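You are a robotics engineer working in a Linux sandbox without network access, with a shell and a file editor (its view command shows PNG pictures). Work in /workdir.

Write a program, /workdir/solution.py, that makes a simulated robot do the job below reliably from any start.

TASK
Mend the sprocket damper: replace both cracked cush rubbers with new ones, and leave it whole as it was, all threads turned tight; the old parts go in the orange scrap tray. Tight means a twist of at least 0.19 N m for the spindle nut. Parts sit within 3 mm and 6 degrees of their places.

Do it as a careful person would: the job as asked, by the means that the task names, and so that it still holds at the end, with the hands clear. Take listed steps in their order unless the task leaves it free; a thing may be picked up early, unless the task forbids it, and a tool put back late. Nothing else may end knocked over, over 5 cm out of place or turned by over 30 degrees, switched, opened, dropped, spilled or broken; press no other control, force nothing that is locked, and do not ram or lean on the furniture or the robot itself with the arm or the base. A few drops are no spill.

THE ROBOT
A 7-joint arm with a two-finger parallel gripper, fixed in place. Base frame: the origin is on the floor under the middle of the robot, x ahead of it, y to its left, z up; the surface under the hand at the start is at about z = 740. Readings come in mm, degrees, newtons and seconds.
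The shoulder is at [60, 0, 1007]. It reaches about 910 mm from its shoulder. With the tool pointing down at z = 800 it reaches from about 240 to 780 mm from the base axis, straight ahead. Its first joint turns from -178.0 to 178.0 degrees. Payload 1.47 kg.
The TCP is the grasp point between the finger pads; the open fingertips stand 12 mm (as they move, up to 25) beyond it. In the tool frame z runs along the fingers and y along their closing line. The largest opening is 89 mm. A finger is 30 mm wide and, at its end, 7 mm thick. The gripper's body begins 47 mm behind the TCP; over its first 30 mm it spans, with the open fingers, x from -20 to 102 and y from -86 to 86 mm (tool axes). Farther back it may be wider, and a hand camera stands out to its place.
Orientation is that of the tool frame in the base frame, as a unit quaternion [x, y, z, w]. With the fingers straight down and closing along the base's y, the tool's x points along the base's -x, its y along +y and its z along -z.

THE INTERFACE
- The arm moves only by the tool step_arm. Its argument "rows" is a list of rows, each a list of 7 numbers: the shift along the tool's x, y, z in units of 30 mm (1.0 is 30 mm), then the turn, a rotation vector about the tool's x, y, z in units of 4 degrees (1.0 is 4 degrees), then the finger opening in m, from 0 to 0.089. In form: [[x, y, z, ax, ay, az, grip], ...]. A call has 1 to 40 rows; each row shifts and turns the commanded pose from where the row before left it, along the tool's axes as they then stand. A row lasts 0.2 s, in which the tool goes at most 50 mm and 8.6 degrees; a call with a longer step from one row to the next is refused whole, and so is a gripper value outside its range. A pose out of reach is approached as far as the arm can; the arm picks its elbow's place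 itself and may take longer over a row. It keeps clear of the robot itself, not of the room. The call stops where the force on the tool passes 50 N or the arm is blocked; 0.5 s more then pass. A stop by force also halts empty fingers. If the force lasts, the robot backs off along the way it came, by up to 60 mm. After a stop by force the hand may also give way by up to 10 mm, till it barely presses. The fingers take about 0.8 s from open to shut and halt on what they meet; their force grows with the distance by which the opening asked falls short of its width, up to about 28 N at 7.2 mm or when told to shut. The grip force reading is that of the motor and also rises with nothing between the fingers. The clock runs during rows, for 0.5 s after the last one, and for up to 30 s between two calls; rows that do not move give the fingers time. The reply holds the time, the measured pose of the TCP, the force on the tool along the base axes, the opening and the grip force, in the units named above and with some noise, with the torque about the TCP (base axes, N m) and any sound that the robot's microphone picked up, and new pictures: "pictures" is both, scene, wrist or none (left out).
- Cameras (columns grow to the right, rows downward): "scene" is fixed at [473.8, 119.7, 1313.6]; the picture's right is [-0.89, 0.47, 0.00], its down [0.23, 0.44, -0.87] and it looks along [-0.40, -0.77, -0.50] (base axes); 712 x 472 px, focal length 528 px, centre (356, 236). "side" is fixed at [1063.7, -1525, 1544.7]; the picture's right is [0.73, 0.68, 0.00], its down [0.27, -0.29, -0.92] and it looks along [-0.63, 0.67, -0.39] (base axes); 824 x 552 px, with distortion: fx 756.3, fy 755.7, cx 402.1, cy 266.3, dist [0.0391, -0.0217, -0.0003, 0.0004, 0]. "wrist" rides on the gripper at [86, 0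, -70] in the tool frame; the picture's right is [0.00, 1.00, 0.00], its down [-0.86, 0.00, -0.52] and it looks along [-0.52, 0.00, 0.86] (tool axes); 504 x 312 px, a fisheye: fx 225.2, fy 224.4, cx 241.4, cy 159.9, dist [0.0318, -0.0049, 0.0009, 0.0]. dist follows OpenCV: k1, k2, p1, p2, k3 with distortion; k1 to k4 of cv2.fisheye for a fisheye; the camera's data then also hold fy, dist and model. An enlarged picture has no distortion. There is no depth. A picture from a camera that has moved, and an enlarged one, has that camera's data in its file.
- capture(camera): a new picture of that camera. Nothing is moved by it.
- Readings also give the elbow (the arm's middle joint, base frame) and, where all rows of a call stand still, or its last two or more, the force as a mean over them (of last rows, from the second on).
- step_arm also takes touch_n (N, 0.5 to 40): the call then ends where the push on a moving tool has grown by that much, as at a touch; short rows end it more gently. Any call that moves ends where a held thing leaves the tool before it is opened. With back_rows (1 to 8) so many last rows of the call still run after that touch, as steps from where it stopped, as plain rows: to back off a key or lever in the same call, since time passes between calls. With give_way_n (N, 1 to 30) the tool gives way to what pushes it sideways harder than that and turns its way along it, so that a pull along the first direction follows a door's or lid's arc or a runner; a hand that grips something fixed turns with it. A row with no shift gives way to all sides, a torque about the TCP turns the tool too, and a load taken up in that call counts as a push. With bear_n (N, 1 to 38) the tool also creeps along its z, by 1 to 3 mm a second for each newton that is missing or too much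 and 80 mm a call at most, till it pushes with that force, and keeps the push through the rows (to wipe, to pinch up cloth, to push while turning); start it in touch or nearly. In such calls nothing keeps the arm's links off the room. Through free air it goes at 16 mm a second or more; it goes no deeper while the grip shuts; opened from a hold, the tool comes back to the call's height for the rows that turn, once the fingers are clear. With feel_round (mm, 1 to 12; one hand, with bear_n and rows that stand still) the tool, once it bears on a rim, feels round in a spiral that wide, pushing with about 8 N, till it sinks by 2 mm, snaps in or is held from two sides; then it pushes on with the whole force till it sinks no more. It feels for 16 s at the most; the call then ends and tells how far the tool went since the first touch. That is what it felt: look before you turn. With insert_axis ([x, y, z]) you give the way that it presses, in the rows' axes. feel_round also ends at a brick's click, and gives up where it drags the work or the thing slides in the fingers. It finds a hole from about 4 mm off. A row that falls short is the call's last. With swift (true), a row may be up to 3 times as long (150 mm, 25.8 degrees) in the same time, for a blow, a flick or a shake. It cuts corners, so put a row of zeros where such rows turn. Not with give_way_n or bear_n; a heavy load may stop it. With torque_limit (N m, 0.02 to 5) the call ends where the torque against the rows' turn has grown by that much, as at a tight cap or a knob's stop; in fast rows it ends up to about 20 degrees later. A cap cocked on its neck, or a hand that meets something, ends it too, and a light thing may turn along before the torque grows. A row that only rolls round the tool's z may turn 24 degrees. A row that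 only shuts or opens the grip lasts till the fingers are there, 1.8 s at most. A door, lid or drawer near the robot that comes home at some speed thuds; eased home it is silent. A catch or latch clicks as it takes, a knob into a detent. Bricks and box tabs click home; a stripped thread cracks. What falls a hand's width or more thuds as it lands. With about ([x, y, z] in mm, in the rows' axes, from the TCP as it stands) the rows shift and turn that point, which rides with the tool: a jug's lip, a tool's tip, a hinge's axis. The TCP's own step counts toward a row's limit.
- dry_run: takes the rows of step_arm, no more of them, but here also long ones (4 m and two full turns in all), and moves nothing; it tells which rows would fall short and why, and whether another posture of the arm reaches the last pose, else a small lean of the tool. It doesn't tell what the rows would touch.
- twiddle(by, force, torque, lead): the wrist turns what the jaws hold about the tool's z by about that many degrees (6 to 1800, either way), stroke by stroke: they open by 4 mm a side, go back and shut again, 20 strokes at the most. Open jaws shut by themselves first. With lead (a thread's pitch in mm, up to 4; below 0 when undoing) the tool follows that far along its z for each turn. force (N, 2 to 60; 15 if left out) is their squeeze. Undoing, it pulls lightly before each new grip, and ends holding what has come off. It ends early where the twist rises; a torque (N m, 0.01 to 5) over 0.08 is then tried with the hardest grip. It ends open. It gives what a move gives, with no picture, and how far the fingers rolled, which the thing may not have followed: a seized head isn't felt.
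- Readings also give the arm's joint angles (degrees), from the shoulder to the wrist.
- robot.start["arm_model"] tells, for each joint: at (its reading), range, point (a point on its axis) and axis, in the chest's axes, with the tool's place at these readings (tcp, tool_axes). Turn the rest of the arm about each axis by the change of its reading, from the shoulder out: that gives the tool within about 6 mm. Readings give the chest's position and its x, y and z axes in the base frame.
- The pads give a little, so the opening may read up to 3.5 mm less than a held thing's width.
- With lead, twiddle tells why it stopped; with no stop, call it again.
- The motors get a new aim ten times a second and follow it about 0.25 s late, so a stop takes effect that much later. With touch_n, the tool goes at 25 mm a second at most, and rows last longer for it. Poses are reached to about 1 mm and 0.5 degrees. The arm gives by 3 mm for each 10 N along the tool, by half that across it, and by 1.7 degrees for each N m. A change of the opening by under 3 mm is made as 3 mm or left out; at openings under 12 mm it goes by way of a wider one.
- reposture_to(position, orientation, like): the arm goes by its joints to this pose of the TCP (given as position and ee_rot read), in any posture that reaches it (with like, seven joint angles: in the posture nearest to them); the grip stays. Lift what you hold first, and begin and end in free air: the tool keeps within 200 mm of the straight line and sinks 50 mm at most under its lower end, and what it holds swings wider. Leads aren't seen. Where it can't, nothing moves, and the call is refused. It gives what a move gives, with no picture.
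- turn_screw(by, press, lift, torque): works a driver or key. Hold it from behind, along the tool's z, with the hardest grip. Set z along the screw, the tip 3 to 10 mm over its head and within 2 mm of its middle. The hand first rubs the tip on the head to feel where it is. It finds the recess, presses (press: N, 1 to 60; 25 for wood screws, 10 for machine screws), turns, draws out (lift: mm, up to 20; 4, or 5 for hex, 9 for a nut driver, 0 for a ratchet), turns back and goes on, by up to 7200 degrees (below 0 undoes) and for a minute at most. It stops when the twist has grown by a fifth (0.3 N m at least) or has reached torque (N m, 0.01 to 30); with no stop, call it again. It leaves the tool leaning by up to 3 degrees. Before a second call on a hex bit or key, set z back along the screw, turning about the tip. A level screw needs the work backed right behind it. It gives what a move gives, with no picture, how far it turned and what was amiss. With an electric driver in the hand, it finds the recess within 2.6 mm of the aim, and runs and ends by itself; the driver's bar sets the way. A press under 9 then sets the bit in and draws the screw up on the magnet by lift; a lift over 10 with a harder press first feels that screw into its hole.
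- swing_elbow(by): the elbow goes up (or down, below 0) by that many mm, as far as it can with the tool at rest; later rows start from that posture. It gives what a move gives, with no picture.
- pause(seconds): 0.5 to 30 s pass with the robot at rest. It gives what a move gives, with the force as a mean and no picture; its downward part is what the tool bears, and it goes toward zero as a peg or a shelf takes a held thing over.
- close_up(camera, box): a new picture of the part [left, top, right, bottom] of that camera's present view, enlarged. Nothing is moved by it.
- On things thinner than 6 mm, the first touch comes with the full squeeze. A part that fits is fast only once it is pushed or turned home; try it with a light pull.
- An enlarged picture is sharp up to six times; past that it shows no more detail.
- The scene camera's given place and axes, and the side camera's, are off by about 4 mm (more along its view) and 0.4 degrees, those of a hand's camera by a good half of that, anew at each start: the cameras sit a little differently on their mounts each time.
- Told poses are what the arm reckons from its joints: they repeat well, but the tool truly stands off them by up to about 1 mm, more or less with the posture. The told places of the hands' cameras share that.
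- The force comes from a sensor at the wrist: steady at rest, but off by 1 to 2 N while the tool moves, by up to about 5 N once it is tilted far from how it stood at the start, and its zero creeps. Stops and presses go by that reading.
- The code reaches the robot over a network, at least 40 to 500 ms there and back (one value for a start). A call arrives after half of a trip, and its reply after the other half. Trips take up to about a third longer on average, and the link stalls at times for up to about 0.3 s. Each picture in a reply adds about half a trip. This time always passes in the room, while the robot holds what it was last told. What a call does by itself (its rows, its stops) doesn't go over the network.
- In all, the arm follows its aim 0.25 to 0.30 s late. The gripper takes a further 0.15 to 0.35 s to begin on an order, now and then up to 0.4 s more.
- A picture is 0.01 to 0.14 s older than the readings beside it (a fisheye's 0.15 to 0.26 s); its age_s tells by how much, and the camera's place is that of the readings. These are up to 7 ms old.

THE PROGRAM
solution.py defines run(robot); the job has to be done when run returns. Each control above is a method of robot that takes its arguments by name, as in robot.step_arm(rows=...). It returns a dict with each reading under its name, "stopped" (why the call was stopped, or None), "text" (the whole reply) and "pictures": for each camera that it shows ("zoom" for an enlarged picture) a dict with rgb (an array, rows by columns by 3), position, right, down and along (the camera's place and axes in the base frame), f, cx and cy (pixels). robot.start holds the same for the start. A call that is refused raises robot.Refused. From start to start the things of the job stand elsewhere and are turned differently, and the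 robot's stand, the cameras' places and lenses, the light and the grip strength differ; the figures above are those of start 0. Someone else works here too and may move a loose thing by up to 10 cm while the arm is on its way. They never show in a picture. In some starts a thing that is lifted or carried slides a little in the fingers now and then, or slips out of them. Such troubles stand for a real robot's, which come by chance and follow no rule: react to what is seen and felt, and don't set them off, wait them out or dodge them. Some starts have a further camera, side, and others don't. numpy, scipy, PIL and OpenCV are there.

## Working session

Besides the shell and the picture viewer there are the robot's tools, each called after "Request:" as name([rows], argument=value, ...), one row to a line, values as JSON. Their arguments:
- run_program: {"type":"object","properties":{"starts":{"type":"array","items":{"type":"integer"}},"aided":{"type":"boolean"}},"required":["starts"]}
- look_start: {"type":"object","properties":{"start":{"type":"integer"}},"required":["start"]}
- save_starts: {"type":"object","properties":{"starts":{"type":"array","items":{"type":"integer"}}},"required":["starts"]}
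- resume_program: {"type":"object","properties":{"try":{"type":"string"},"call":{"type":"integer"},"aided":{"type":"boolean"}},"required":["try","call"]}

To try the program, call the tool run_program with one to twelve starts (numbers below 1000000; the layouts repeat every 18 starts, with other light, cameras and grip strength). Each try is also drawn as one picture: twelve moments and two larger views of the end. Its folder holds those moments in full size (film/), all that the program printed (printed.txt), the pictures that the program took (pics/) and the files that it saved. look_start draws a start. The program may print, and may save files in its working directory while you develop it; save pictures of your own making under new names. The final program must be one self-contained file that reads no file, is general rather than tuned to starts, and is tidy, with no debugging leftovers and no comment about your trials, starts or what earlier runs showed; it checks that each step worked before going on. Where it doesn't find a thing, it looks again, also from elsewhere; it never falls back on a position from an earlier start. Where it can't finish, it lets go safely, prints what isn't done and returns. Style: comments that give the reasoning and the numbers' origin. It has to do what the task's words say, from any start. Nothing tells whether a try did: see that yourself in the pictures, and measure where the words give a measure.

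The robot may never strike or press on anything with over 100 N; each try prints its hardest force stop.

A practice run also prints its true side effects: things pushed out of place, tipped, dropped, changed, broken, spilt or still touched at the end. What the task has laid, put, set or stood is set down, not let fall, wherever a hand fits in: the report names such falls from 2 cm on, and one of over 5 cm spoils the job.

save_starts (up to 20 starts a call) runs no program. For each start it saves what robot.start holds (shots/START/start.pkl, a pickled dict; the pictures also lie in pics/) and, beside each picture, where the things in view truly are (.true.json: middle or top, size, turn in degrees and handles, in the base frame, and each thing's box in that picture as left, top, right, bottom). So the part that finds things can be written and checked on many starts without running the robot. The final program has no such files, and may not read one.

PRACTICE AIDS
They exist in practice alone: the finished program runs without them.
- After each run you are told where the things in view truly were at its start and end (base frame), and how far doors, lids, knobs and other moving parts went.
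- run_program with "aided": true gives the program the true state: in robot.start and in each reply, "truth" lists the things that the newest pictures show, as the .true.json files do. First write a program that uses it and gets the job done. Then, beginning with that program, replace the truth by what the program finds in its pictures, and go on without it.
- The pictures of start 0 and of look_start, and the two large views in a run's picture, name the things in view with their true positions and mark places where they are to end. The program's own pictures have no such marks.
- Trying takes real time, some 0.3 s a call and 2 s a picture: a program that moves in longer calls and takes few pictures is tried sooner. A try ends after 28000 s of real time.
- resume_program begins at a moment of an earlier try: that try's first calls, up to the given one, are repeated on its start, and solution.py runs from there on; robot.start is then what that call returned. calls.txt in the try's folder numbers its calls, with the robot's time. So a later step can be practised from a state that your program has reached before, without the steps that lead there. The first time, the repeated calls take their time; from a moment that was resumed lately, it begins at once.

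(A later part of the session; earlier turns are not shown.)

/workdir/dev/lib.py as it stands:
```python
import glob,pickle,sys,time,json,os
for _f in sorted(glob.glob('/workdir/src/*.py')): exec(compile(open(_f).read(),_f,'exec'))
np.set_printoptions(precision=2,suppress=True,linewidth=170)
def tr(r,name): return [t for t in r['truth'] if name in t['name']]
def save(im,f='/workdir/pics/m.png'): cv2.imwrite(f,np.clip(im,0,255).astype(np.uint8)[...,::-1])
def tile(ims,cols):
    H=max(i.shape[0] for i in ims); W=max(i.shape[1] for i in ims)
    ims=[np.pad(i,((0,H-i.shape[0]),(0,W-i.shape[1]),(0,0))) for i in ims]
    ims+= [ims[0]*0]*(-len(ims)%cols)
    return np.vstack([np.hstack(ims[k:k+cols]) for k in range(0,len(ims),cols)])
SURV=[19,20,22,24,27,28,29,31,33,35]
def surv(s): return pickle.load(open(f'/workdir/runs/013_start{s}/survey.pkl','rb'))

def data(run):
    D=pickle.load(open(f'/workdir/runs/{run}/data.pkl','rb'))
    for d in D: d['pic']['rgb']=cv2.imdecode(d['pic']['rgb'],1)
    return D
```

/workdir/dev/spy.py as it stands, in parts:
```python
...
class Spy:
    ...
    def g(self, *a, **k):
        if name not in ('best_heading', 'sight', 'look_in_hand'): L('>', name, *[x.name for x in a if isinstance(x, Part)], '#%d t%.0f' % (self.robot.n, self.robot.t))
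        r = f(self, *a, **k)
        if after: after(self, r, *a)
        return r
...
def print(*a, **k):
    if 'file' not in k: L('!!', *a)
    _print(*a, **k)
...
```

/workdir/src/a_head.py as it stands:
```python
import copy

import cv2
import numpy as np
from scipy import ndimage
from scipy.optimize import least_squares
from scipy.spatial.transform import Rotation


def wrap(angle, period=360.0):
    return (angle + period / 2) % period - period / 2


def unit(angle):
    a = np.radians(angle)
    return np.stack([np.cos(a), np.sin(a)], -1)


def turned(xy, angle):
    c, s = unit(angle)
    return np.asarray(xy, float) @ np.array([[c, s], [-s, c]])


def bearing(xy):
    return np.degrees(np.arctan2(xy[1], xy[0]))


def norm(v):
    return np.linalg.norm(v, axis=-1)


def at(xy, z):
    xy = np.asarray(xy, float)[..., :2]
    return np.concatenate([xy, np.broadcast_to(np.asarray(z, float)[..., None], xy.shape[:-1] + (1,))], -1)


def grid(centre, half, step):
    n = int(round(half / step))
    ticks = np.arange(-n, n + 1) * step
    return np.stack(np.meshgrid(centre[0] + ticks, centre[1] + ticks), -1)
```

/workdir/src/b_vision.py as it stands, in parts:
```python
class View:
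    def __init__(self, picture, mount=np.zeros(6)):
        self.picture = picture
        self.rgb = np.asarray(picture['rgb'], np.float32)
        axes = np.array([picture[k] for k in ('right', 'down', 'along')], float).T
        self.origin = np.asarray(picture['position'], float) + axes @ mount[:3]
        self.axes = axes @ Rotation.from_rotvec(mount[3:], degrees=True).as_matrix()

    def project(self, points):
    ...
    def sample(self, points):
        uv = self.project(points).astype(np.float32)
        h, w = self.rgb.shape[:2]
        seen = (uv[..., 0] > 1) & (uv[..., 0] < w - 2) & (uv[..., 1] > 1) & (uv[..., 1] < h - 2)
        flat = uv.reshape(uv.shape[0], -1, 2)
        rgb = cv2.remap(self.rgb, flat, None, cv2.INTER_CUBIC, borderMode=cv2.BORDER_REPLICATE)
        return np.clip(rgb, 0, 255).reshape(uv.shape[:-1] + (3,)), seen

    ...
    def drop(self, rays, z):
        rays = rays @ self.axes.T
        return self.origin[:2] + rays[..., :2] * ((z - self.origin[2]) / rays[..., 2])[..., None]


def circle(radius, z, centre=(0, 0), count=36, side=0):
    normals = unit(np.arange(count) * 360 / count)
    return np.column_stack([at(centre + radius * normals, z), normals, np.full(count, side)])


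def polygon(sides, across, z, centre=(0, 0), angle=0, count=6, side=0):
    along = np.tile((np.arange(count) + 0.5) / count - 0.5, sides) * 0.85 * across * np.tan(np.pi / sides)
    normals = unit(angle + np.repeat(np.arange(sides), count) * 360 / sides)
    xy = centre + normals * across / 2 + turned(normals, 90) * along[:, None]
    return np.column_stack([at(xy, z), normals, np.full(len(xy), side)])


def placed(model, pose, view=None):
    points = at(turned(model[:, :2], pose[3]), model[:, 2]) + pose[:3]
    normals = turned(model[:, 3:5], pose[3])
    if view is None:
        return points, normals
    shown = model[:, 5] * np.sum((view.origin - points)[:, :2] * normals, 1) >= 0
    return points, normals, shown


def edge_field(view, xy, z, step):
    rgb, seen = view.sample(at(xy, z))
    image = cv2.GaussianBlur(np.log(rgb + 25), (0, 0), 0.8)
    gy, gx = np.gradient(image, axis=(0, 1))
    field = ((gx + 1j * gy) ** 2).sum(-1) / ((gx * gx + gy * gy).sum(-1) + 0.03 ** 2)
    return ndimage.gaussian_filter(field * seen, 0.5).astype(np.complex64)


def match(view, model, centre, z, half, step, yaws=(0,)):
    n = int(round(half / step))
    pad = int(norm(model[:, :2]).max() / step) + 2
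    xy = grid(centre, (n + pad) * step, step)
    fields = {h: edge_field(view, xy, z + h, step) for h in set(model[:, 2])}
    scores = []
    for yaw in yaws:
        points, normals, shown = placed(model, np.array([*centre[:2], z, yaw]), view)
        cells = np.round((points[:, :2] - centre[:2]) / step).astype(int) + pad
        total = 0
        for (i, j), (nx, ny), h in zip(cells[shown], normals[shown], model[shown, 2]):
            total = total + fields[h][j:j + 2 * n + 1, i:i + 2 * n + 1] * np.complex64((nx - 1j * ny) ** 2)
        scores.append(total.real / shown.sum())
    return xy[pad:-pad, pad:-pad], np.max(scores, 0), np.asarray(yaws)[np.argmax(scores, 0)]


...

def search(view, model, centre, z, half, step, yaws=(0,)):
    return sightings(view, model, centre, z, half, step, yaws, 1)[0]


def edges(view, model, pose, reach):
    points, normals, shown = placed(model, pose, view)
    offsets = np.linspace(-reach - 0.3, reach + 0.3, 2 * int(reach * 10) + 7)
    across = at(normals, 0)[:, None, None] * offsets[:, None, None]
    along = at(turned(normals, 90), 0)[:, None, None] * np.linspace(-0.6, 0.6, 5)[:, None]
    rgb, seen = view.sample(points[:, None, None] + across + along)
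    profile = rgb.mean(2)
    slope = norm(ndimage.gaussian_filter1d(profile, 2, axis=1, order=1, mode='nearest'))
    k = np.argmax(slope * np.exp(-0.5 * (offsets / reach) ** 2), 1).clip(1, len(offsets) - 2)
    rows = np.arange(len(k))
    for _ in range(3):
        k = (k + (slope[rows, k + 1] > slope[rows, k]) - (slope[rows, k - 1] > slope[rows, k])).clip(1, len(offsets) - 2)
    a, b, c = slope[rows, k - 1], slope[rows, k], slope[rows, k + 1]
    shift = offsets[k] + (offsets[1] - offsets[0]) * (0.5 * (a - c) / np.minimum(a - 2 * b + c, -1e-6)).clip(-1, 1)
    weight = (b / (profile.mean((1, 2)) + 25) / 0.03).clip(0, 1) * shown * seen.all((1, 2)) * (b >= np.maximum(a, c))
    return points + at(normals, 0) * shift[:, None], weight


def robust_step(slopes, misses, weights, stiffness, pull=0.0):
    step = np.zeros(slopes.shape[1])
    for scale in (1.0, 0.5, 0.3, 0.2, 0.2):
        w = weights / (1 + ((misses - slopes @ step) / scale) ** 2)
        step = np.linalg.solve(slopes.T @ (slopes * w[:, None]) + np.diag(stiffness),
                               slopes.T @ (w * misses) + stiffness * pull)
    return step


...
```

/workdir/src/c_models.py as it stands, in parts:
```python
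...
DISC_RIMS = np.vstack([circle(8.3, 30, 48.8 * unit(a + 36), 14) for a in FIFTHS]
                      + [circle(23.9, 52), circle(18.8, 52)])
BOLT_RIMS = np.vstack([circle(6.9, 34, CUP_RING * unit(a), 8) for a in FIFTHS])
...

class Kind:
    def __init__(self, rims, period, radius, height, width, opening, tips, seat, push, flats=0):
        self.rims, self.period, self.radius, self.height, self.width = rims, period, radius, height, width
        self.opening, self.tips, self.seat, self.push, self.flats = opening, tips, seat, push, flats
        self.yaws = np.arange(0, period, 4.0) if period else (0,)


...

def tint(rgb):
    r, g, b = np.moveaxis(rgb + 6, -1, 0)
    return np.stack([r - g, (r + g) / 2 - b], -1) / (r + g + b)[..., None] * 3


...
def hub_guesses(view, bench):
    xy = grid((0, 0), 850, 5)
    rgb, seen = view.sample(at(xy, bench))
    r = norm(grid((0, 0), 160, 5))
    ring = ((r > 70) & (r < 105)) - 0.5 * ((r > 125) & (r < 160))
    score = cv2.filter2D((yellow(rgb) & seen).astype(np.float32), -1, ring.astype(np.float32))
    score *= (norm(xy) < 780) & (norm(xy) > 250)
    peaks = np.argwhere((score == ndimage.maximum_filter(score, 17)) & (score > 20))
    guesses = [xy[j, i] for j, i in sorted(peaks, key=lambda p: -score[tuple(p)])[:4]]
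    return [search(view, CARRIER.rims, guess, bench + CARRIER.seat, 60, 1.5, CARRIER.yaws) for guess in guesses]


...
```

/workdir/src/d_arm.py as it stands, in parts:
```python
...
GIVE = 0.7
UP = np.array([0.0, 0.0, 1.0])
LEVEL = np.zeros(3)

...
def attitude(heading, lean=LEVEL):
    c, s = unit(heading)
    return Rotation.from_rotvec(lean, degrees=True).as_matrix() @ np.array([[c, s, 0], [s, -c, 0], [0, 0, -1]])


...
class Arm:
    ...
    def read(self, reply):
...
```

View /workdir/pics/m.png

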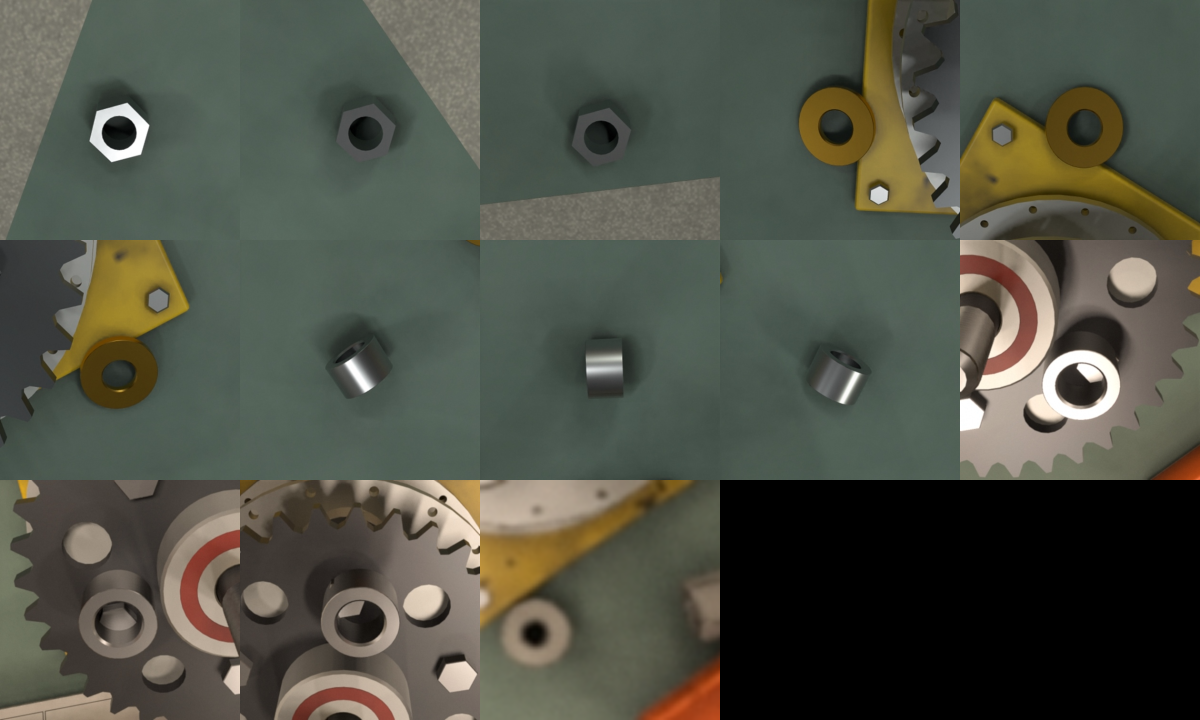

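```bash
cd /workdir; cp -r src dev/src_v1; python - <<'E'
s=open('src/a_head.py').read()
s=s.replace("from scipy.optimize import least_squares\n","")
s=s.replace("from scipy.spatial.transform import Rotation\n","from scipy.spatial.transform import Rotation\n\nUP = np.array([0.0, 0.0, 1.0])\n")
s+='''

def spun(vector):
    return Rotation.from_rotvec(vector, degrees=True).as_matrix()
'''
open('src/a_head.py','w').write(s)
s=open('src/d_arm.py').read()
s=s.replace("UP = np.array([0.0, 0.0, 1.0])\n","").replace("Rotation.from_rotvec(lean, degrees=True).as_matrix()","spun(lean)")
open('src/d_arm.py','w').write(s)
s=open('src/b_vision.py').read()
s=s.replace("Rotation.from_rotvec(mount[3:], degrees=True).as_matrix()","spun(mount[3:])")
a=s.index("def placed("); b=s.index("def edge_field")
s=s[:a]+'''def placed(model, pose, view=None):
    points = at(turned(model[:, :2], pose[3]), model[:, 2]) + pose[:3]
    normals = turned(model[:, 3:5], pose[3])
    if view is None:
        return points, normals
    shown = model[:, 5] * np.sum((view.origin - points)[:, :2] * normals, 1) >= 0
    return points, normals, shown


'''+s[b:]
a=s.index("def match("); b=s.index("def search(")
s=s[:a]+'''def match(view, templates, centre, half, step):
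    n = int(round(half / step))
    pad = int(max(abs(points[:, :2] - centre[:2]).max() for points, _ in templates) / step) + 2
    xy = grid(centre, (n + pad) * step, step)
    fields = {z: edge_field(view, xy, z, step) for z in set(np.concatenate([points[:, 2] for points, _ in templates]))}
    scores = []
    for points, normals in templates:
        cells = np.round((points[:, :2] - centre[:2]) / step).astype(int) + pad
        total = np.zeros((2 * n + 1, 2 * n + 1), np.complex64)
        for (i, j), turn, z in zip(cells.tolist(), ((normals @ [1, -1j]) ** 2).astype(np.complex64), points[:, 2]):
            total += fields[z][j:j + 2 * n + 1, i:i + 2 * n + 1] * turn
        scores.append(total.real / len(points))
    return xy[pad:-pad, pad:-pad], np.max(scores, 0), np.argmax(scores, 0)


def peaks(score, apart, count):
    found = np.argwhere(score == ndimage.maximum_filter(score, int(apart)))
    return [tuple(cell) for cell in found[np.argsort(-score[tuple(found.T)])[:count]]]


def sightings(view, model, centre, z, half, step, yaws=(0,), count=5):
    templates = [placed(model, np.array([*centre[:2], z, yaw]), view) for yaw in yaws]
    xy, score, best = match(view, [(p[shown], n[shown]) for p, n, shown in templates], centre, half, step)
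    return [(np.array([*xy[cell], z, yaws[best[cell]]]), score[cell]) for cell in peaks(score, 20 / step, count)]


'''+s[b:]
a=s.index("def edges("); b=s.index("def robust_step")
s=s[:a]+'''def edge_shifts(view, points, across, along, reach):
    offsets = np.linspace(-reach - 0.3, reach + 0.3, 2 * int(reach * 10) + 7)
    rgb, seen = view.sample(points[:, None, None] + across[:, None, None] * offsets[:, None, None]
                            + along[:, None, None] * np.linspace(-0.6, 0.6, 5)[:, None])
    profile = rgb.mean(2)
    slope = norm(ndimage.gaussian_filter1d(profile, 2, axis=1, order=1, mode='nearest'))
    k = np.argmax(slope * np.exp(-0.5 * (offsets / reach) ** 2), 1).clip(1, len(offsets) - 2)
    rows = np.arange(len(k))
    for _ in range(3):
        k = (k + (slope[rows, k + 1] > slope[rows, k]) - (slope[rows, k - 1] > slope[rows, k])).clip(1, len(offsets) - 2)
    a, b, c = slope[rows, k - 1], slope[rows, k], slope[rows, k + 1]
    shift = offsets[k] + (offsets[1] - offsets[0]) * (0.5 * (a - c) / np.minimum(a - 2 * b + c, -1e-6)).clip(-1, 1)
    return shift, (b / (profile.mean((1, 2)) + 25) / 0.03).clip(0, 1) * seen.all((1, 2)) * (b >= np.maximum(a, c))


def edges(view, model, pose, reach):
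    points, normals, shown = placed(model, pose, view)
    shift, weight = edge_shifts(view, points, at(normals, 0), at(turned(normals, 90), 0), reach)
    return points + at(normals, 0) * shift[:, None], weight * shown


'''+s[b:]
s=s.replace("def robust_step(slopes, misses, weights, stiffness, pull=0.0):","def robust_step(slopes, misses, weights, stiffness, pull=0.0, scale=1.0):")
s=s.replace("""    for scale in (1.0, 0.5, 0.3, 0.2, 0.2):
        w = weights / (1 + ((misses - slopes @ step) / scale) ** 2)""","""    for share in (1.0, 0.5, 0.3, 0.2, 0.2):
        w = weights / (1 + ((misses - slopes @ step) / (share * scale)) ** 2)""")
s+='''

class Solid:
    def __init__(self, *groups):
        self.points, self.tangents, self.left, self.right, self.rounded = (np.concatenate(c) for c in zip(*groups))

    @staticmethod
    def rim(model, end=1, outer=False, rounded=False):
        face = np.tile(end * UP, (len(model), 1))
        return (model[:, :3] * [1, 1, end], at(turned(model[:, 3:5], 90), 0), face,
                at(model[:, 3:5], 0) if outer else face, np.full(len(model), rounded))

    @staticmethod
    def wall(across, height, sides):
        levels = np.arange(-height / 2 + 1.5, height / 2 - 1, 3)
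        angles = np.repeat((np.arange(sides) + 0.5) * 360 / sides, len(levels))
        return (at(unit(angles) * across / 2 / np.cos(np.pi / sides), np.tile(levels, sides)),
                np.tile(UP, (len(angles), 1)), at(unit(angles - 180 / sides), 0), at(unit(angles + 180 / sides), 0),
                np.full(len(angles), sides > 6))

    def contour(self, view, middle, rotation):
        points, tangents = middle + self.points @ rotation.T, self.tangents @ rotation.T
        rays = (points - view.origin) / norm(points - view.origin)[:, None]
        left, right = (np.sum(faces @ rotation.T * rays, 1) < 0 for faces in (self.left, self.right))
        across = np.cross(tangents, rays)
        shown = np.where(self.rounded, left != right, left | right) & (norm(across) > 0.35)
        return points[shown], tangents[shown], (across / norm(across)[:, None].clip(0.35))[shown]

    def template(self, view, middle, rotation, z):
        points, tangents, _ = self.contour(view, middle, rotation)
        here, ahead = (view.drop((p - view.origin) @ view.axes, z) for p in (points, points + 0.1 * tangents))
        return at(here, z), turned((ahead - here) / norm(ahead - here)[:, None], 90)

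    def reach(self, rotation):
        return -(self.points @ rotation[2]).min()

    def agreement(self, view, middle, rotation):
        return match(view, [self.template(view, middle, rotation, middle[2])], middle, 0, 0.5)[1].item()

    def fit(self, views, middle, rotation, reaches=(3, 2, 1.5, 1, 0.8)):
        for reach in reaches:
            slopes, misses, weights = [], [], []
            for view in views:
                points, tangents, across = self.contour(view, middle, rotation)
                shift, weight = edge_shifts(view, points, across, tangents, reach)
                slopes.append(np.column_stack([across, np.radians(np.cross(points - middle, across))]))
                misses.append(shift)
                weights.append(weight)
            step = robust_step(np.vstack(slopes), np.concatenate(misses), np.concatenate(weights),
                               np.array([0.05] * 3 + [0.02] * 3), scale=max(reach, 1))
            middle, rotation = middle + step[:3], spun(step[3:]) @ rotation
        return middle, rotation
'''
open('src/b_vision.py','w').write(s)
s=open('src/c_models.py').read()
a=s.index("class Kind"); b=s.index("def tint")
s=s[:a]+'''def ring(outer, bore, wall, rounded=False):
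    return Solid(wall, *[Solid.rim(bore, end) for end in (1, -1)],
                 *[Solid.rim(outer, end, True, rounded) for end in (1, -1)])


def attitudes(tilts, rolls):
    return [spun(way * UP) @ spun([tilt, 0, 0]) @ spun(roll * UP) @ spun(-way * UP * (tilt < 90))
            for tilt in tilts for roll in (rolls if tilt < 90 else [30])
            for way in np.arange(0, 360 if tilt < 90 else 180, 15 / max(np.sin(np.radians(tilt)), 1 / 24))]


class Kind:
    def __init__(self, rims, solid, period, radius, height, width, opening, tips, seat, push, flats=0):
        self.rims, self.solid, self.period, self.radius, self.height = rims, solid, period, radius, height
        self.width, self.opening, self.tips, self.seat, self.push, self.flats = width, opening, tips, seat, push, flats
        self.yaws = np.arange(0, period, 4.0) if period else (0,)
        self.attitudes = (attitudes((0, 15), np.arange(0, period, 6)) if radius > 50
                          else attitudes((0, 22, 45, 68, 90), np.arange(0, period, 20) if period else [0]))


NUT = Kind(np.vstack([polygon(6, 23.9, 15), circle(7.8, 15, count=24)]),
           ring(polygon(6, 23.9, 7.5, count=4), circle(7.8, 7.5, count=16), Solid.wall(23.9, 15, 6)),
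           period=60, radius=14, height=15, width=24, opening=40, tips=2.5, seat=146, push=8, flats=60)
WASHER = Kind(np.vstack([circle(17.75, 4), circle(8.3, 4, count=24)]),
              ring(circle(17.75, 2), circle(8.3, 2, count=18), Solid.wall(35.5, 4, 24)),
              period=0, radius=18, height=4, width=35, opening=50, tips=0.3, seat=142, push=6)
SPACER = Kind(np.vstack([circle(12.6, 16), circle(8.3, 16, count=30)]),
              ring(circle(12.6, 8, count=28), circle(8.3, 8, count=18), Solid.wall(25.2, 16, 24)),
              period=0, radius=13, height=16, width=25.5, opening=40, tips=3, seat=126, push=6)
CARRIER = Kind(np.vstack([DISC_RIMS, BOLT_RIMS]),
               Solid(Solid.rim(np.vstack([DISC_RIMS, BOLT_RIMS]) - [0, 0, 26, 0, 0, 0])),
               period=72, radius=74, height=52, width=48.5, opening=70, tips=36, seat=74, push=10, flats=36)
RUBBER = Kind(np.vstack([circle(15, 23.3), circle(7, 26, count=18), circle(15, 0, side=1)]),
              ring(circle(14.5, 11.5, count=32), circle(7, 13, count=16), Solid.wall(30, 21, 24), rounded=True),
              period=0, radius=15, height=26, width=26.5, opening=42, tips=14, seat=66, push=15)


'''+s[b:]
s=s.replace("""    peaks = np.argwhere((score == ndimage.maximum_filter(score, 17)) & (score > 20))
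    guesses = [xy[j, i] for j, i in sorted(peaks, key=lambda p: -score[tuple(p)])[:4]]
""","""    guesses = [xy[cell] for cell in peaks(score, 17, 4) if score[cell] > 20]
""")
s+='''

def tumbled(view, kind, centre, floor, half):
    solid = kind.solid
    middles = [at(centre, floor + (kind.height / 2 if kind is CARRIER else solid.reach(r))) for r in kind.attitudes]
    templates = [solid.template(view, m, r, floor + kind.height / 2) for m, r in zip(middles, kind.attitudes)]
    xy, score, best = match(view, templates, centre, half, 1.2)
    return [(score[cell], at(xy[cell], middles[best[cell]][2]), kind.attitudes[best[cell]])
            for cell in peaks(score, 15, 2)]
'''
open('src/c_models.py','w').write(s)
E
cat > dev/h3.py <<'E'
exec(open('/workdir/dev/lib.py').read())
K={'nut':NUT,'washer':WASHER,'spacer':SPACER,'carrier':CARRIER,'new rubber':RUBBER,'cracked rubber':RUBBER}
print([len(k.attitudes) for k in K.values()])
def draw(v,kind,m,r,size=45):
    p,_,_=kind.solid.contour(v,m,r); c=v.project(m); s=norm(v.project(m+[size/2,0,0])-c)*2
    sc=240/s; M=np.array([[sc,0,120-sc*c[0]],[0,sc,120-sc*c[1]]]); im=cv2.warpAffine(v.rgb,M,(240,240),flags=cv2.INTER_CUBIC)
    for u in v.project(p): cv2.circle(im,tuple(np.round((u-c)*sc+120).astype(int).tolist()),1,(255,0,0),-1)
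    return im
if __name__=='__main__':
  ims=[]
  cases=[]
  for run in ('023_start2','023_start8'):
    for d in data(run):
        if d['tag']=='far' and 'rubber' not in d['name']: cases.append((d,d['spot'],d['c'],d['hub']))
  for run,name,tn,hub in (('020_start12','nut','spindle nut',(492,-329)),('019_start6','washer','spindle washer',(585,230))):
    k=0
    for d in data(run):
        t=[t for t in d['truth'] if tn in t['name']] if d['tag']=='sight' and d['name']==name and d['half']==80 else []
        if t and t[0]['tilt'] and norm(d['centre'][:2]-t[0]['centre'][:2])<90 and k<4: k+=1; cases.append((d,d['centre'][:2],np.array(t[0]['centre']),np.array(hub)))
  for d,spot,c,hub in cases:
    v=View(d['pic'],d['mount']); kind=K[d['name']]; t0=time.time(); G=[]
    for tile_ in grid(spot,70,70).reshape(-1,2):
        for h in (2,105,126,146):
            if h>2 and norm(tile_-hub)>(120 if h==105 else 70): continue
            G+=[g for g in tumbled(v,kind,tile_,740+h,36) if (norm(g[1][:2]-hub)>80 if h==2 else norm(g[1][:2]-hub)<80)]
    G.sort(key=lambda g:-g[0]); R=[]
    for sc,m,r in G[:8]:
        m,r=kind.solid.fit([v],m,r); R.append((kind.solid.agreement(v,m,r),sc,m,r))
    R.sort(key=lambda g:-g[0])
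    def err(m):
        ray=c-v.origin; return norm(np.cross(m-c,ray/norm(ray)))
    print(d['name'],c,'%.1fs'%(time.time()-t0),' | '.join('%.2f/%.2f e%.0f dz%.0f t%.0f'%(a,sc,err(m),m[2]-c[2],np.degrees(np.arccos(r[2,2]))) for a,sc,m,r in R[:4]))
    ims.append(draw(v,kind,*R[0][2:]))
  save(tile(ims,5))
E
python dev/h3.py
```

```text
[162, 62, 62, 96, 62, 62]
nut [221. 389. 747.] 0.6s 0.99/0.95 e2 dz2 t3 | 0.60/0.58 e135 dz11 t66 | 0.58/0.58 e82 dz7 t96 | 0.54/0.53 e42 dz7 t97
nut [221. 389. 747.] 0.6s 0.95/0.83 e1 dz-2 t15 | 0.85/0.67 e3 dz2 t9 | 0.47/0.37 e42 dz7 t84 | 0.32/0.38 e82 dz12 t84
nut [221. 389. 747.] 0.6s 0.96/0.87 e4 dz-4 t13 | 0.90/0.85 e3 dz-1 t6 | 0.53/0.46 e120 dz8 t102 | 0.49/0.59 e83 dz10 t71
washer [365. 330. 747.] 0.3s 0.91/0.90 e3 dz-2 t15 | 0.57/0.85 e77 dz12 t79 | 0.57/0.46 e21 dz11 t79 | 0.53/0.41 e25 dz12 t79
washer [365. 330. 747.] 0.4s 0.91/0.88 e3 dz-0 t17 | 0.85/0.78 e99 dz10 t70 | 0.69/0.78 e48 dz13 t91 | 0.44/0.68 e20 dz11 t70
washer [365. 330. 747.] 0.4s 0.80/0.88 e3 dz2 t36 | 0.73/0.88 e44 dz12 t89 | 0.67/0.47 e16 dz114 t89 | 0.67/0.66 e91 dz12 t89
spacer [282. 307. 752.] 0.3s 0.76/0.85 e107 dz-9 t18 | 0.70/0.62 e111 dz6 t61 | 0.60/0.66 e97 dz1 t90 | 0.56/0.57 e85 dz5 t81
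spacer [282. 307. 752.] 0.3s 0.72/0.58 e70 dz3 t67 | 0.47/0.66 e74 dz4 t37 | 0.47/0.71 e5 dz1 t23 | 0.41/0.66 e4 dz-3 t24
spacer [282. 307. 752.] 0.3s 0.68/0.71 e107 dz-1 t94 | 0.65/0.68 e152 dz7 t97 | 0.60/0.60 e98 dz3 t94 | 0.51/0.62 e81 dz5 t18
spacer [443. 440. 853.] 0.5s 0.90/0.75 e2 dz2 t15 | 0.90/0.66 e1 dz1 t11 | 0.72/0.80 e39 dz26 t26 | 0.63/0.79 e32 dz46 t17
spacer [443. 440. 853.] 0.6s 0.83/0.74 e0 dz3 t1 | 0.69/0.80 e5 dz3 t29 | 0.68/0.67 e142 dz-99 t87 | 0.65/0.67 e31 dz47 t25
spacer [443. 440. 853.] 0.6s 0.90/0.82 e4 dz-6 t26 | 0.73/0.69 e105 dz-95 t84 | 0.69/0.68 e91 dz-98 t66 | 0.67/0.67 e86 dz-97 t98
nut [ 577. -389.  752.] 0.9s 0.66/0.56 e61 dz4 t76 | 0.61/0.53 e3 dz-0 t91 | 0.51/0.47 e9 dz4 t80 | 0.41/0.55 e96 dz3 t75
nut [ 577. -389.  752.] 1.3s 0.75/0.57 e2 dz2 t91 | 0.66/0.62 e90 dz5 t68 | 0.53/0.52 e66 dz6 t76 | 0.41/0.52 e90 dz109 t49
nut [ 577. -389.  752.] 1.1s 0.86/0.70 e3 dz-1 t86 | 0.47/0.37 e51 dz105 t93 | 0.46/0.41 e78 dz1 t91 | 0.37/0.64 e52 dz0 t104
nut [ 577. -389.  752.] 0.9s 0.72/0.47 e1 dz1 t90 | 0.51/0.45 e59 dz104 t89 | 0.47/0.33 e89 dz5 t91 | 0.46/0.43 e19 dz6 t77
washer [546. 214. 847.] 0.6s 0.77/0.79 e62 dz59 t65 | 0.66/0.87 e66 dz38 t65 | 0.63/0.81 e76 dz14 t65 | 0.55/0.75 e141 dz-88 t69
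washer [546. 214. 847.] 0.5s 0.64/0.55 e24 dz14 t88 | 0.54/0.63 e22 dz38 t22 | 0.49/0.59 e32 dz17 t87 | 0.48/0.55 e37 dz16 t88
washer [546. 214. 847.] 0.6s 0.79/0.81 e124 dz-87 t96 | 0.79/0.79 e126 dz-87 t96 | 0.79/0.84 e94 dz-87 t93 | 0.74/0.79 e58 dz-88 t93
washer [546. 214. 847.] 0.6s 0.85/0.72 e0 dz-3 t2 | 0.81/0.81 e126 dz-87 t90 | 0.80/0.84 e128 dz-88 t90 | 0.74/0.84 e98 dz-87 t90
```

View /workdir/pics/m.png

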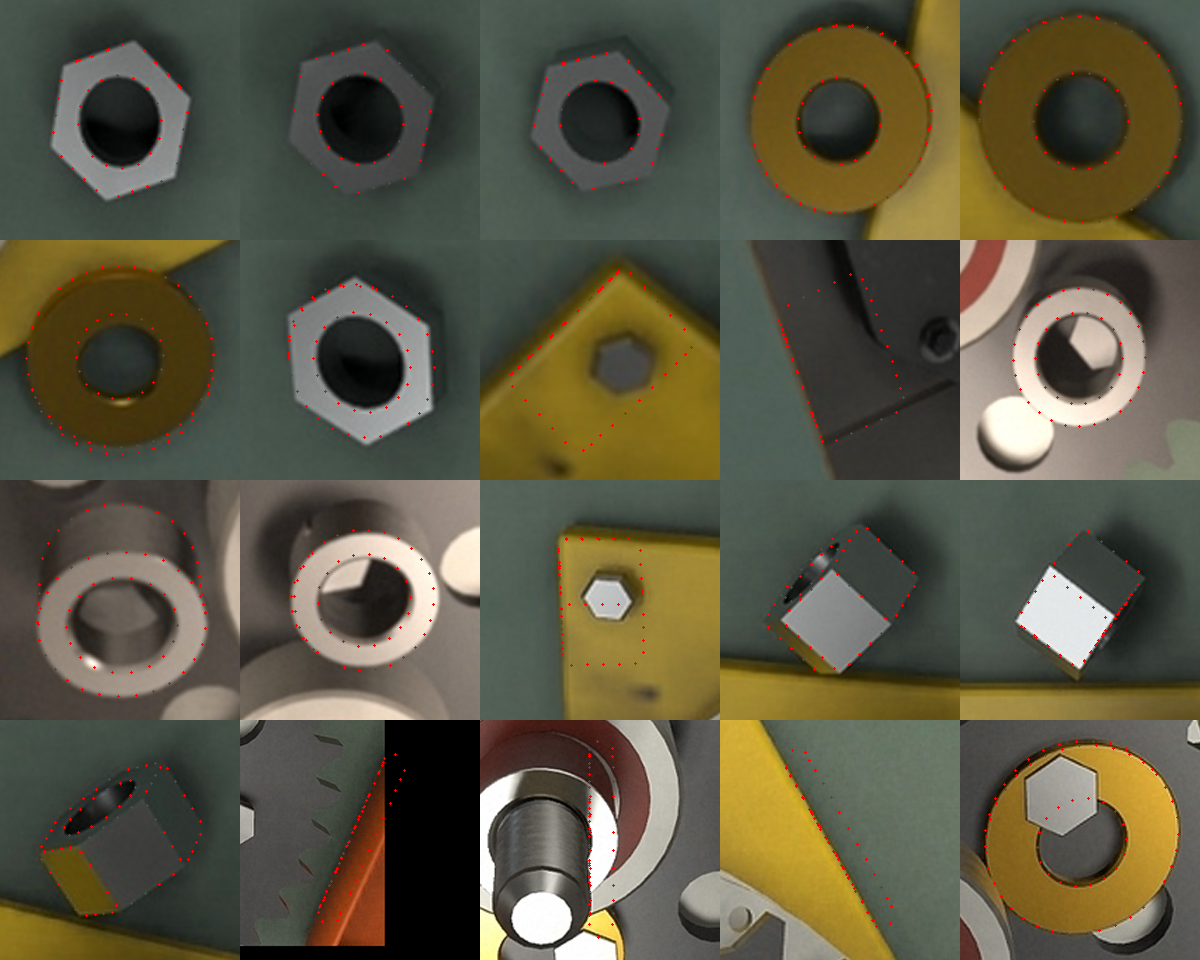

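```bash
cd /workdir; cat > dev/h4.py <<'E'
exec(open('/workdir/dev/h3.py').read().split("if __name__")[0])
ims=[];ims2=[]
for d in data('023_start2'):
    if d['name']=='spacer' and d['tag'] in('far','near'):
        v=View(d['pic'],d['mount']); c=d['c']
        best=max(((SPACER.solid.agreement(v,*f),*f) for f in [SPACER.solid.fit([v],c+[0,0,.6],r,(1.5,1)) for r in SPACER.attitudes[-12:]]),key=lambda b:b[0])
        print(d['tag'],best[0],best[1],best[2][:,2], v.project(c))
        ims.append(draw(v,SPACER,*best[1:]))
        f=edge_field(v,grid(c,24,0.8),c[2],0.8); ims2.append(cv2.resize(np.repeat(abs(f)[...,None]*255,3,-1),(240,240)))
save(tile(ims+ims2,6))
E
python dev/h4.py
```

```text
[162, 62, 62, 96, 62, 62]
far 0.4088357985019684 [281.69 308.   752.09] [-0.01 -0.99  0.1 ] [287.37 309.01]
near 0.3700474202632904 [281.89 307.89 752.94] [ 0.01 -1.    0.09] [256.51 274.04]
far 0.7267325520515442 [280.55 308.46 753.82] [-0.05 -1.    0.  ] [315.55 349.89]
near 0.7721914052963257 [281.31 309.12 753.17] [-0.05 -1.   -0.01] [252.5  273.19]
far 0.3643895983695984 [280.99 308.72 753.24] [ 1.    0.02 -0.05] [211.22 372.18]
near 0.4200218915939331 [280.98 308.25 752.42] [ 1.    0.03 -0.08] [254.3  270.16]
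```

View /workdir/pics/m.png

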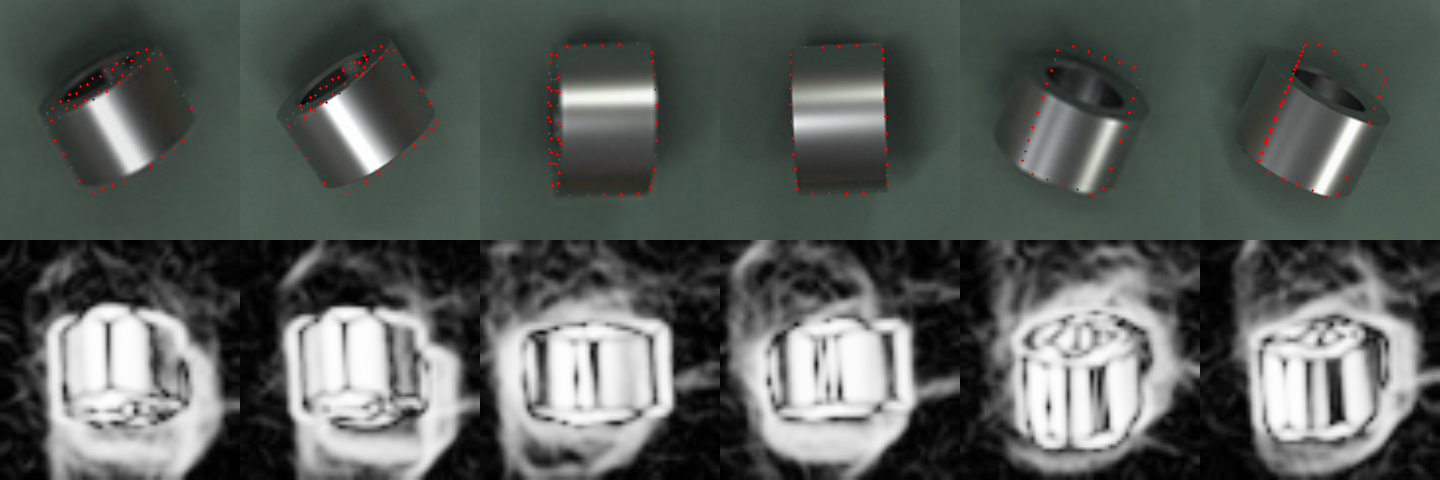

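```bash
cd /workdir; python - <<'E'
s=open('src/b_vision.py').read()
s=s.replace("    return xy[pad:-pad, pad:-pad], np.max(scores, 0), np.argmax(scores, 0)\n","    return np.array(scores)\n")
s=s.replace("""    xy, score, best = match(view, [(p[shown], n[shown]) for p, n, shown in templates], centre, half, step)
    return [(np.array([*xy[cell], z, yaws[best[cell]]]), score[cell]) for cell in peaks(score, 20 / step, count)]
""","""    scores = match(view, [(points[shown], normals[shown]) for points, normals, shown in templates], centre, half, step)
    xy, score, best = grid(centre, half, step), scores.max(0), scores.argmax(0)
    return [(np.array([*xy[cell], z, yaws[best[cell]]]), score[cell]) for cell in peaks(score, 20 / step, count)]
""")
s=s.replace("""        return at(here, z), turned((ahead - here) / norm(ahead - here)[:, None], 90)
""","""        keep = ~np.tril(norm(here[:, None] - here) < 1.5, -1).any(1)
        return at(here[keep], z), turned((ahead - here) / norm(ahead - here)[:, None], 90)[keep]
""")
s=s.replace("middle, 0, 0.5)[1].item()","middle, 0, 0.5).item()")
open('src/b_vision.py','w').write(s)
s=open('src/c_models.py').read()
a=s.index("def tumbled")
s=s[:a]+'''def tumbled(views, kind, centre, floor, half):
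    solid = kind.solid
    middles = [at(centre, floor + (kind.height / 2 if kind is CARRIER else solid.reach(r))) for r in kind.attitudes]
    scores = np.array([match(view, [solid.template(view, m, r, floor + kind.height / 2)
                                    for m, r in zip(middles, kind.attitudes)], centre, half, 1.2) for view in views])
    scores = (scores.sum(0) - 0.5 * scores.min(0)) / (len(views) - 0.5)
    xy, score, best = grid(centre, half, 1.2), scores.max(0), scores.argmax(0)
    return [(score[cell], at(xy[cell], middles[best[cell]][2]), kind.attitudes[best[cell]])
            for cell in peaks(score, 15, 2)]
'''
open('src/c_models.py','w').write(s)
s=open('dev/h3.py').read()
s=s[:s.index("  for d,spot,c,hub in cases")]+'''  groups={}
  for d,spot,c,hub in cases: groups.setdefault(tuple(c),[]).append((d,spot,c,hub))
  for g in groups.values():
    if len(g)>3: g=[g[0],g[1],g[3]]
    d,spot,c,hub=g[0]; V=[View(x[0]['pic'],x[0]['mount']) for x in g]; kind=K[d['name']]; t0=time.time(); G=[]
    for tile_ in grid(spot,70,70).reshape(-1,2):
        for h in (0,6,105,126,146):
            if h>6 and norm(tile_-hub)>(120 if h==105 else 70): continue
            G+=[g for g in tumbled(V,kind,tile_,740+h,36) if (norm(g[1][:2]-hub)>80 if h<7 else norm(g[1][:2]-hub)<80)]
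    G.sort(key=lambda g:-g[0]); R=[]
    for sc,m,r in G[:8]:
        m,r=kind.solid.fit(V,m,r,(2,1.5,1,1)); R.append((np.mean([kind.solid.agreement(v,m,r) for v in V]),sc,m,r))
    R.sort(key=lambda g:-g[0])
    print(d['name'],c,'%.1fs'%(time.time()-t0),' | '.join('%.2f/%.2f e%.0f t%.0f'%(a,sc,norm(m-c),np.degrees(np.arccos(r[2,2]))) for a,sc,m,r in R[:6]))
    ims+=[draw(v,kind,*R[0][2:]) for v in V]
  save(tile(ims,6))
'''
open('dev/h3.py','w').write(s)
E
python dev/h3.py
```

```text
[162, 62, 62, 96, 62, 62]
nut [221. 389. 747.] 4.0s 0.91/0.79 e2 t1 | 0.91/0.91 e2 t1 | 0.20/0.22 e135 t66 | 0.20/0.25 e135 t66 | 0.18/0.24 e83 t96 | 0.14/0.22 e107 t101
washer [365. 330. 747.] 2.0s 0.87/0.86 e3 t15 | 0.87/0.86 e3 t15 | 0.51/0.66 e54 t90 | 0.51/0.64 e54 t90 | 0.40/0.65 e53 t89 | 0.40/0.61 e52 t70
spacer [282. 307. 752.] 1.7s 0.48/0.63 e105 t2 | 0.40/0.52 e84 t4 | 0.37/0.45 e80 t69 | 0.36/0.56 e3 t33 | 0.34/0.51 e7 t26 | 0.31/0.53 e103 t3
spacer [443. 440. 853.] 2.5s 0.84/0.72 e1 t1 | 0.81/0.60 e1 t4 | 0.55/0.45 e4 t20 | 0.38/0.47 e45 t5 | 0.37/0.53 e44 t17 | 0.34/0.43 e10 t46
nut [ 577. -389.  752.] 5.1s 0.76/0.52 e2 t90 | 0.76/0.51 e2 t90 | 0.42/0.42 e63 t75 | 0.36/0.44 e6 t27 | 0.32/0.43 e97 t74 | 0.32/0.44 e6 t16
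washer [546. 214. 847.] 3.1s 0.36/0.51 e55 t24 | 0.35/0.55 e64 t72 | 0.34/0.48 e41 t37 | 0.33/0.46 e65 t18 | 0.33/0.42 e77 t90 | 0.30/0.44 e93 t89
```

View /workdir/pics/m.png

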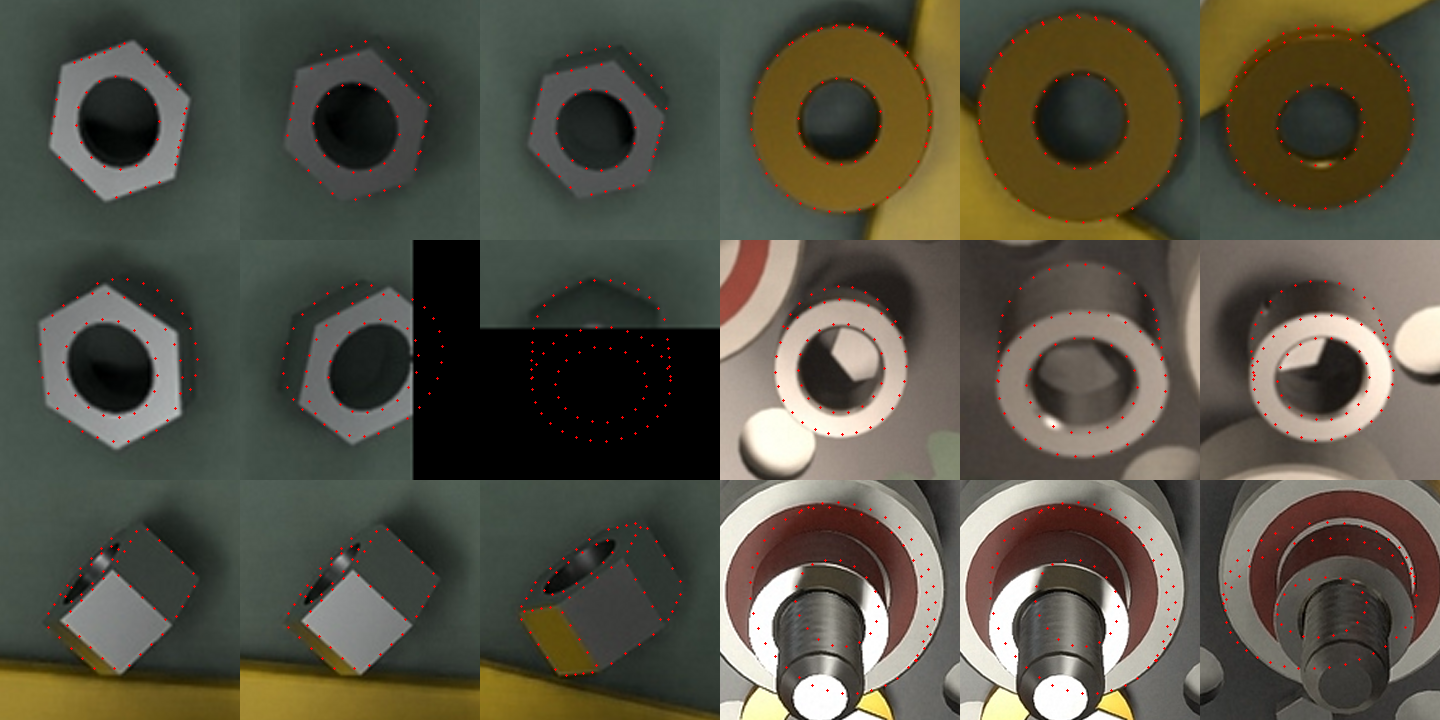

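```bash
cd /workdir; cat > dev/h4.py <<'E'
exec(open('/workdir/dev/h3.py').read().split("if __name__")[0])
ims=[];ims2=[]
D=[d for d in data('023_start2') if d['name']=='spacer' and d['tag'] in('far','near')]
V=[View(d['pic'],d['mount']) for d in D]
m,r=np.array([281.5,308.7,752.8]),spun([0,0,-3])@spun([90,0,0])
m,r=SPACER.solid.fit(V[1::2],m,r,(1.5,1,1)); print(m,r[:,2],D[0]['z'])
for v in V:
    print(SPACER.solid.agreement(v,m,r))
    ims.append(draw(v,SPACER,m,r,36))
    f=edge_field(v,grid(m,20,0.5),m[2],0.5); hsv=np.stack([np.angle(f,deg=True)%360/2,f.real*0+255,abs(f)*255],-1).astype(np.uint8)
    ims2.append(cv2.resize(cv2.cvtColor(hsv,cv2.COLOR_HSV2RGB),(240,240)))
save(tile(ims+ims2,6))
E
python dev/h4.py
```

```text
[162, 62, 62, 96, 62, 62]
[282.07 309.23 753.34] [-0.05 -1.    0.03] 740.5
0.6381052732467651
0.6303055882453918
0.26929420232772827
0.48285818099975586
0.6183772087097168
0.6119741797447205
```

View /workdir/pics/m.png

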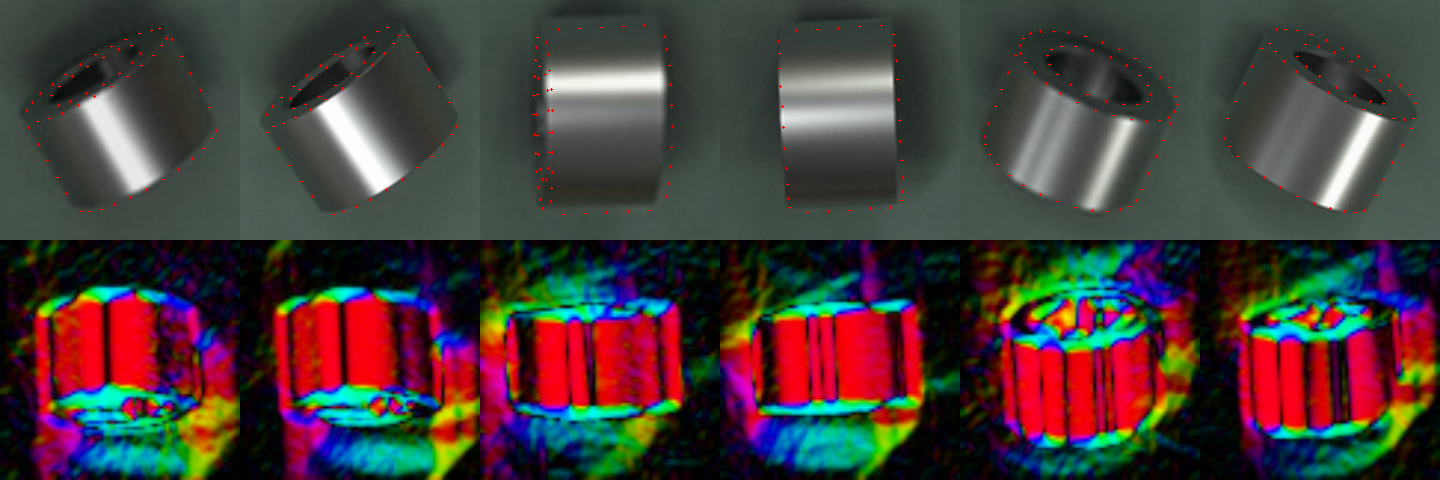

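```bash
cd /workdir; python - <<'E'
s=open('src/b_vision.py').read()
s=s.replace("def contour(self, view, middle, rotation):","def contour(self, view, middle, rotation, shading=False):")
s=s.replace("np.where(self.rounded, left != right, left | right)","np.where(self.rounded & (not shading), left != right, left | right)")
s=s.replace("points, tangents, _ = self.contour(view, middle, rotation)","points, tangents, _ = self.contour(view, middle, rotation, True)")
s=s.replace("levels = np.arange(-height / 2 + 1.5, height / 2 - 1, 3)","levels = height * np.array([-0.33, 0, 0.33])")
open('src/b_vision.py','w').write(s)
E
python dev/h3.py
```

```text
[162, 62, 62, 96, 62, 62]
nut [221. 389. 747.] 3.7s 0.91/0.79 e2 t1 | 0.91/0.91 e2 t1 | 0.22/0.27 e112 t67 | 0.21/0.28 e108 t102 | 0.21/0.28 e134 t66 | 0.18/0.27 e133 t94
washer [365. 330. 747.] 2.4s 0.83/0.81 e3 t14 | 0.82/0.83 e3 t15 | 0.34/0.55 e158 t32 | 0.31/0.53 e157 t27 | 0.29/0.44 e31 t34 | 0.26/0.43 e32 t35
spacer [282. 307. 752.] 2.2s 0.59/0.54 e3 t90 | 0.45/0.60 e105 t2 | 0.36/0.49 e7 t82 | 0.30/0.51 e103 t1 | 0.27/0.37 e76 t28 | 0.26/0.42 e82 t15
spacer [443. 440. 853.] 3.4s 0.73/0.55 e1 t1 | 0.72/0.58 e1 t1 | 0.45/0.44 e4 t21 | 0.44/0.41 e3 t19 | 0.26/0.40 e48 t27 | 0.23/0.45 e47 t32
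nut [ 577. -389.  752.] 4.6s 0.73/0.50 e2 t90 | 0.72/0.50 e2 t90 | 0.53/0.44 e7 t78 | 0.50/0.46 e8 t77 | 0.36/0.45 e96 t74 | 0.35/0.46 e95 t74
washer [546. 214. 847.] 3.8s 0.48/0.40 e1 t1 | 0.37/0.45 e69 t72 | 0.37/0.48 e56 t72 | 0.33/0.49 e57 t45 | 0.30/0.42 e70 t29 | 0.23/0.35 e112 t17
```

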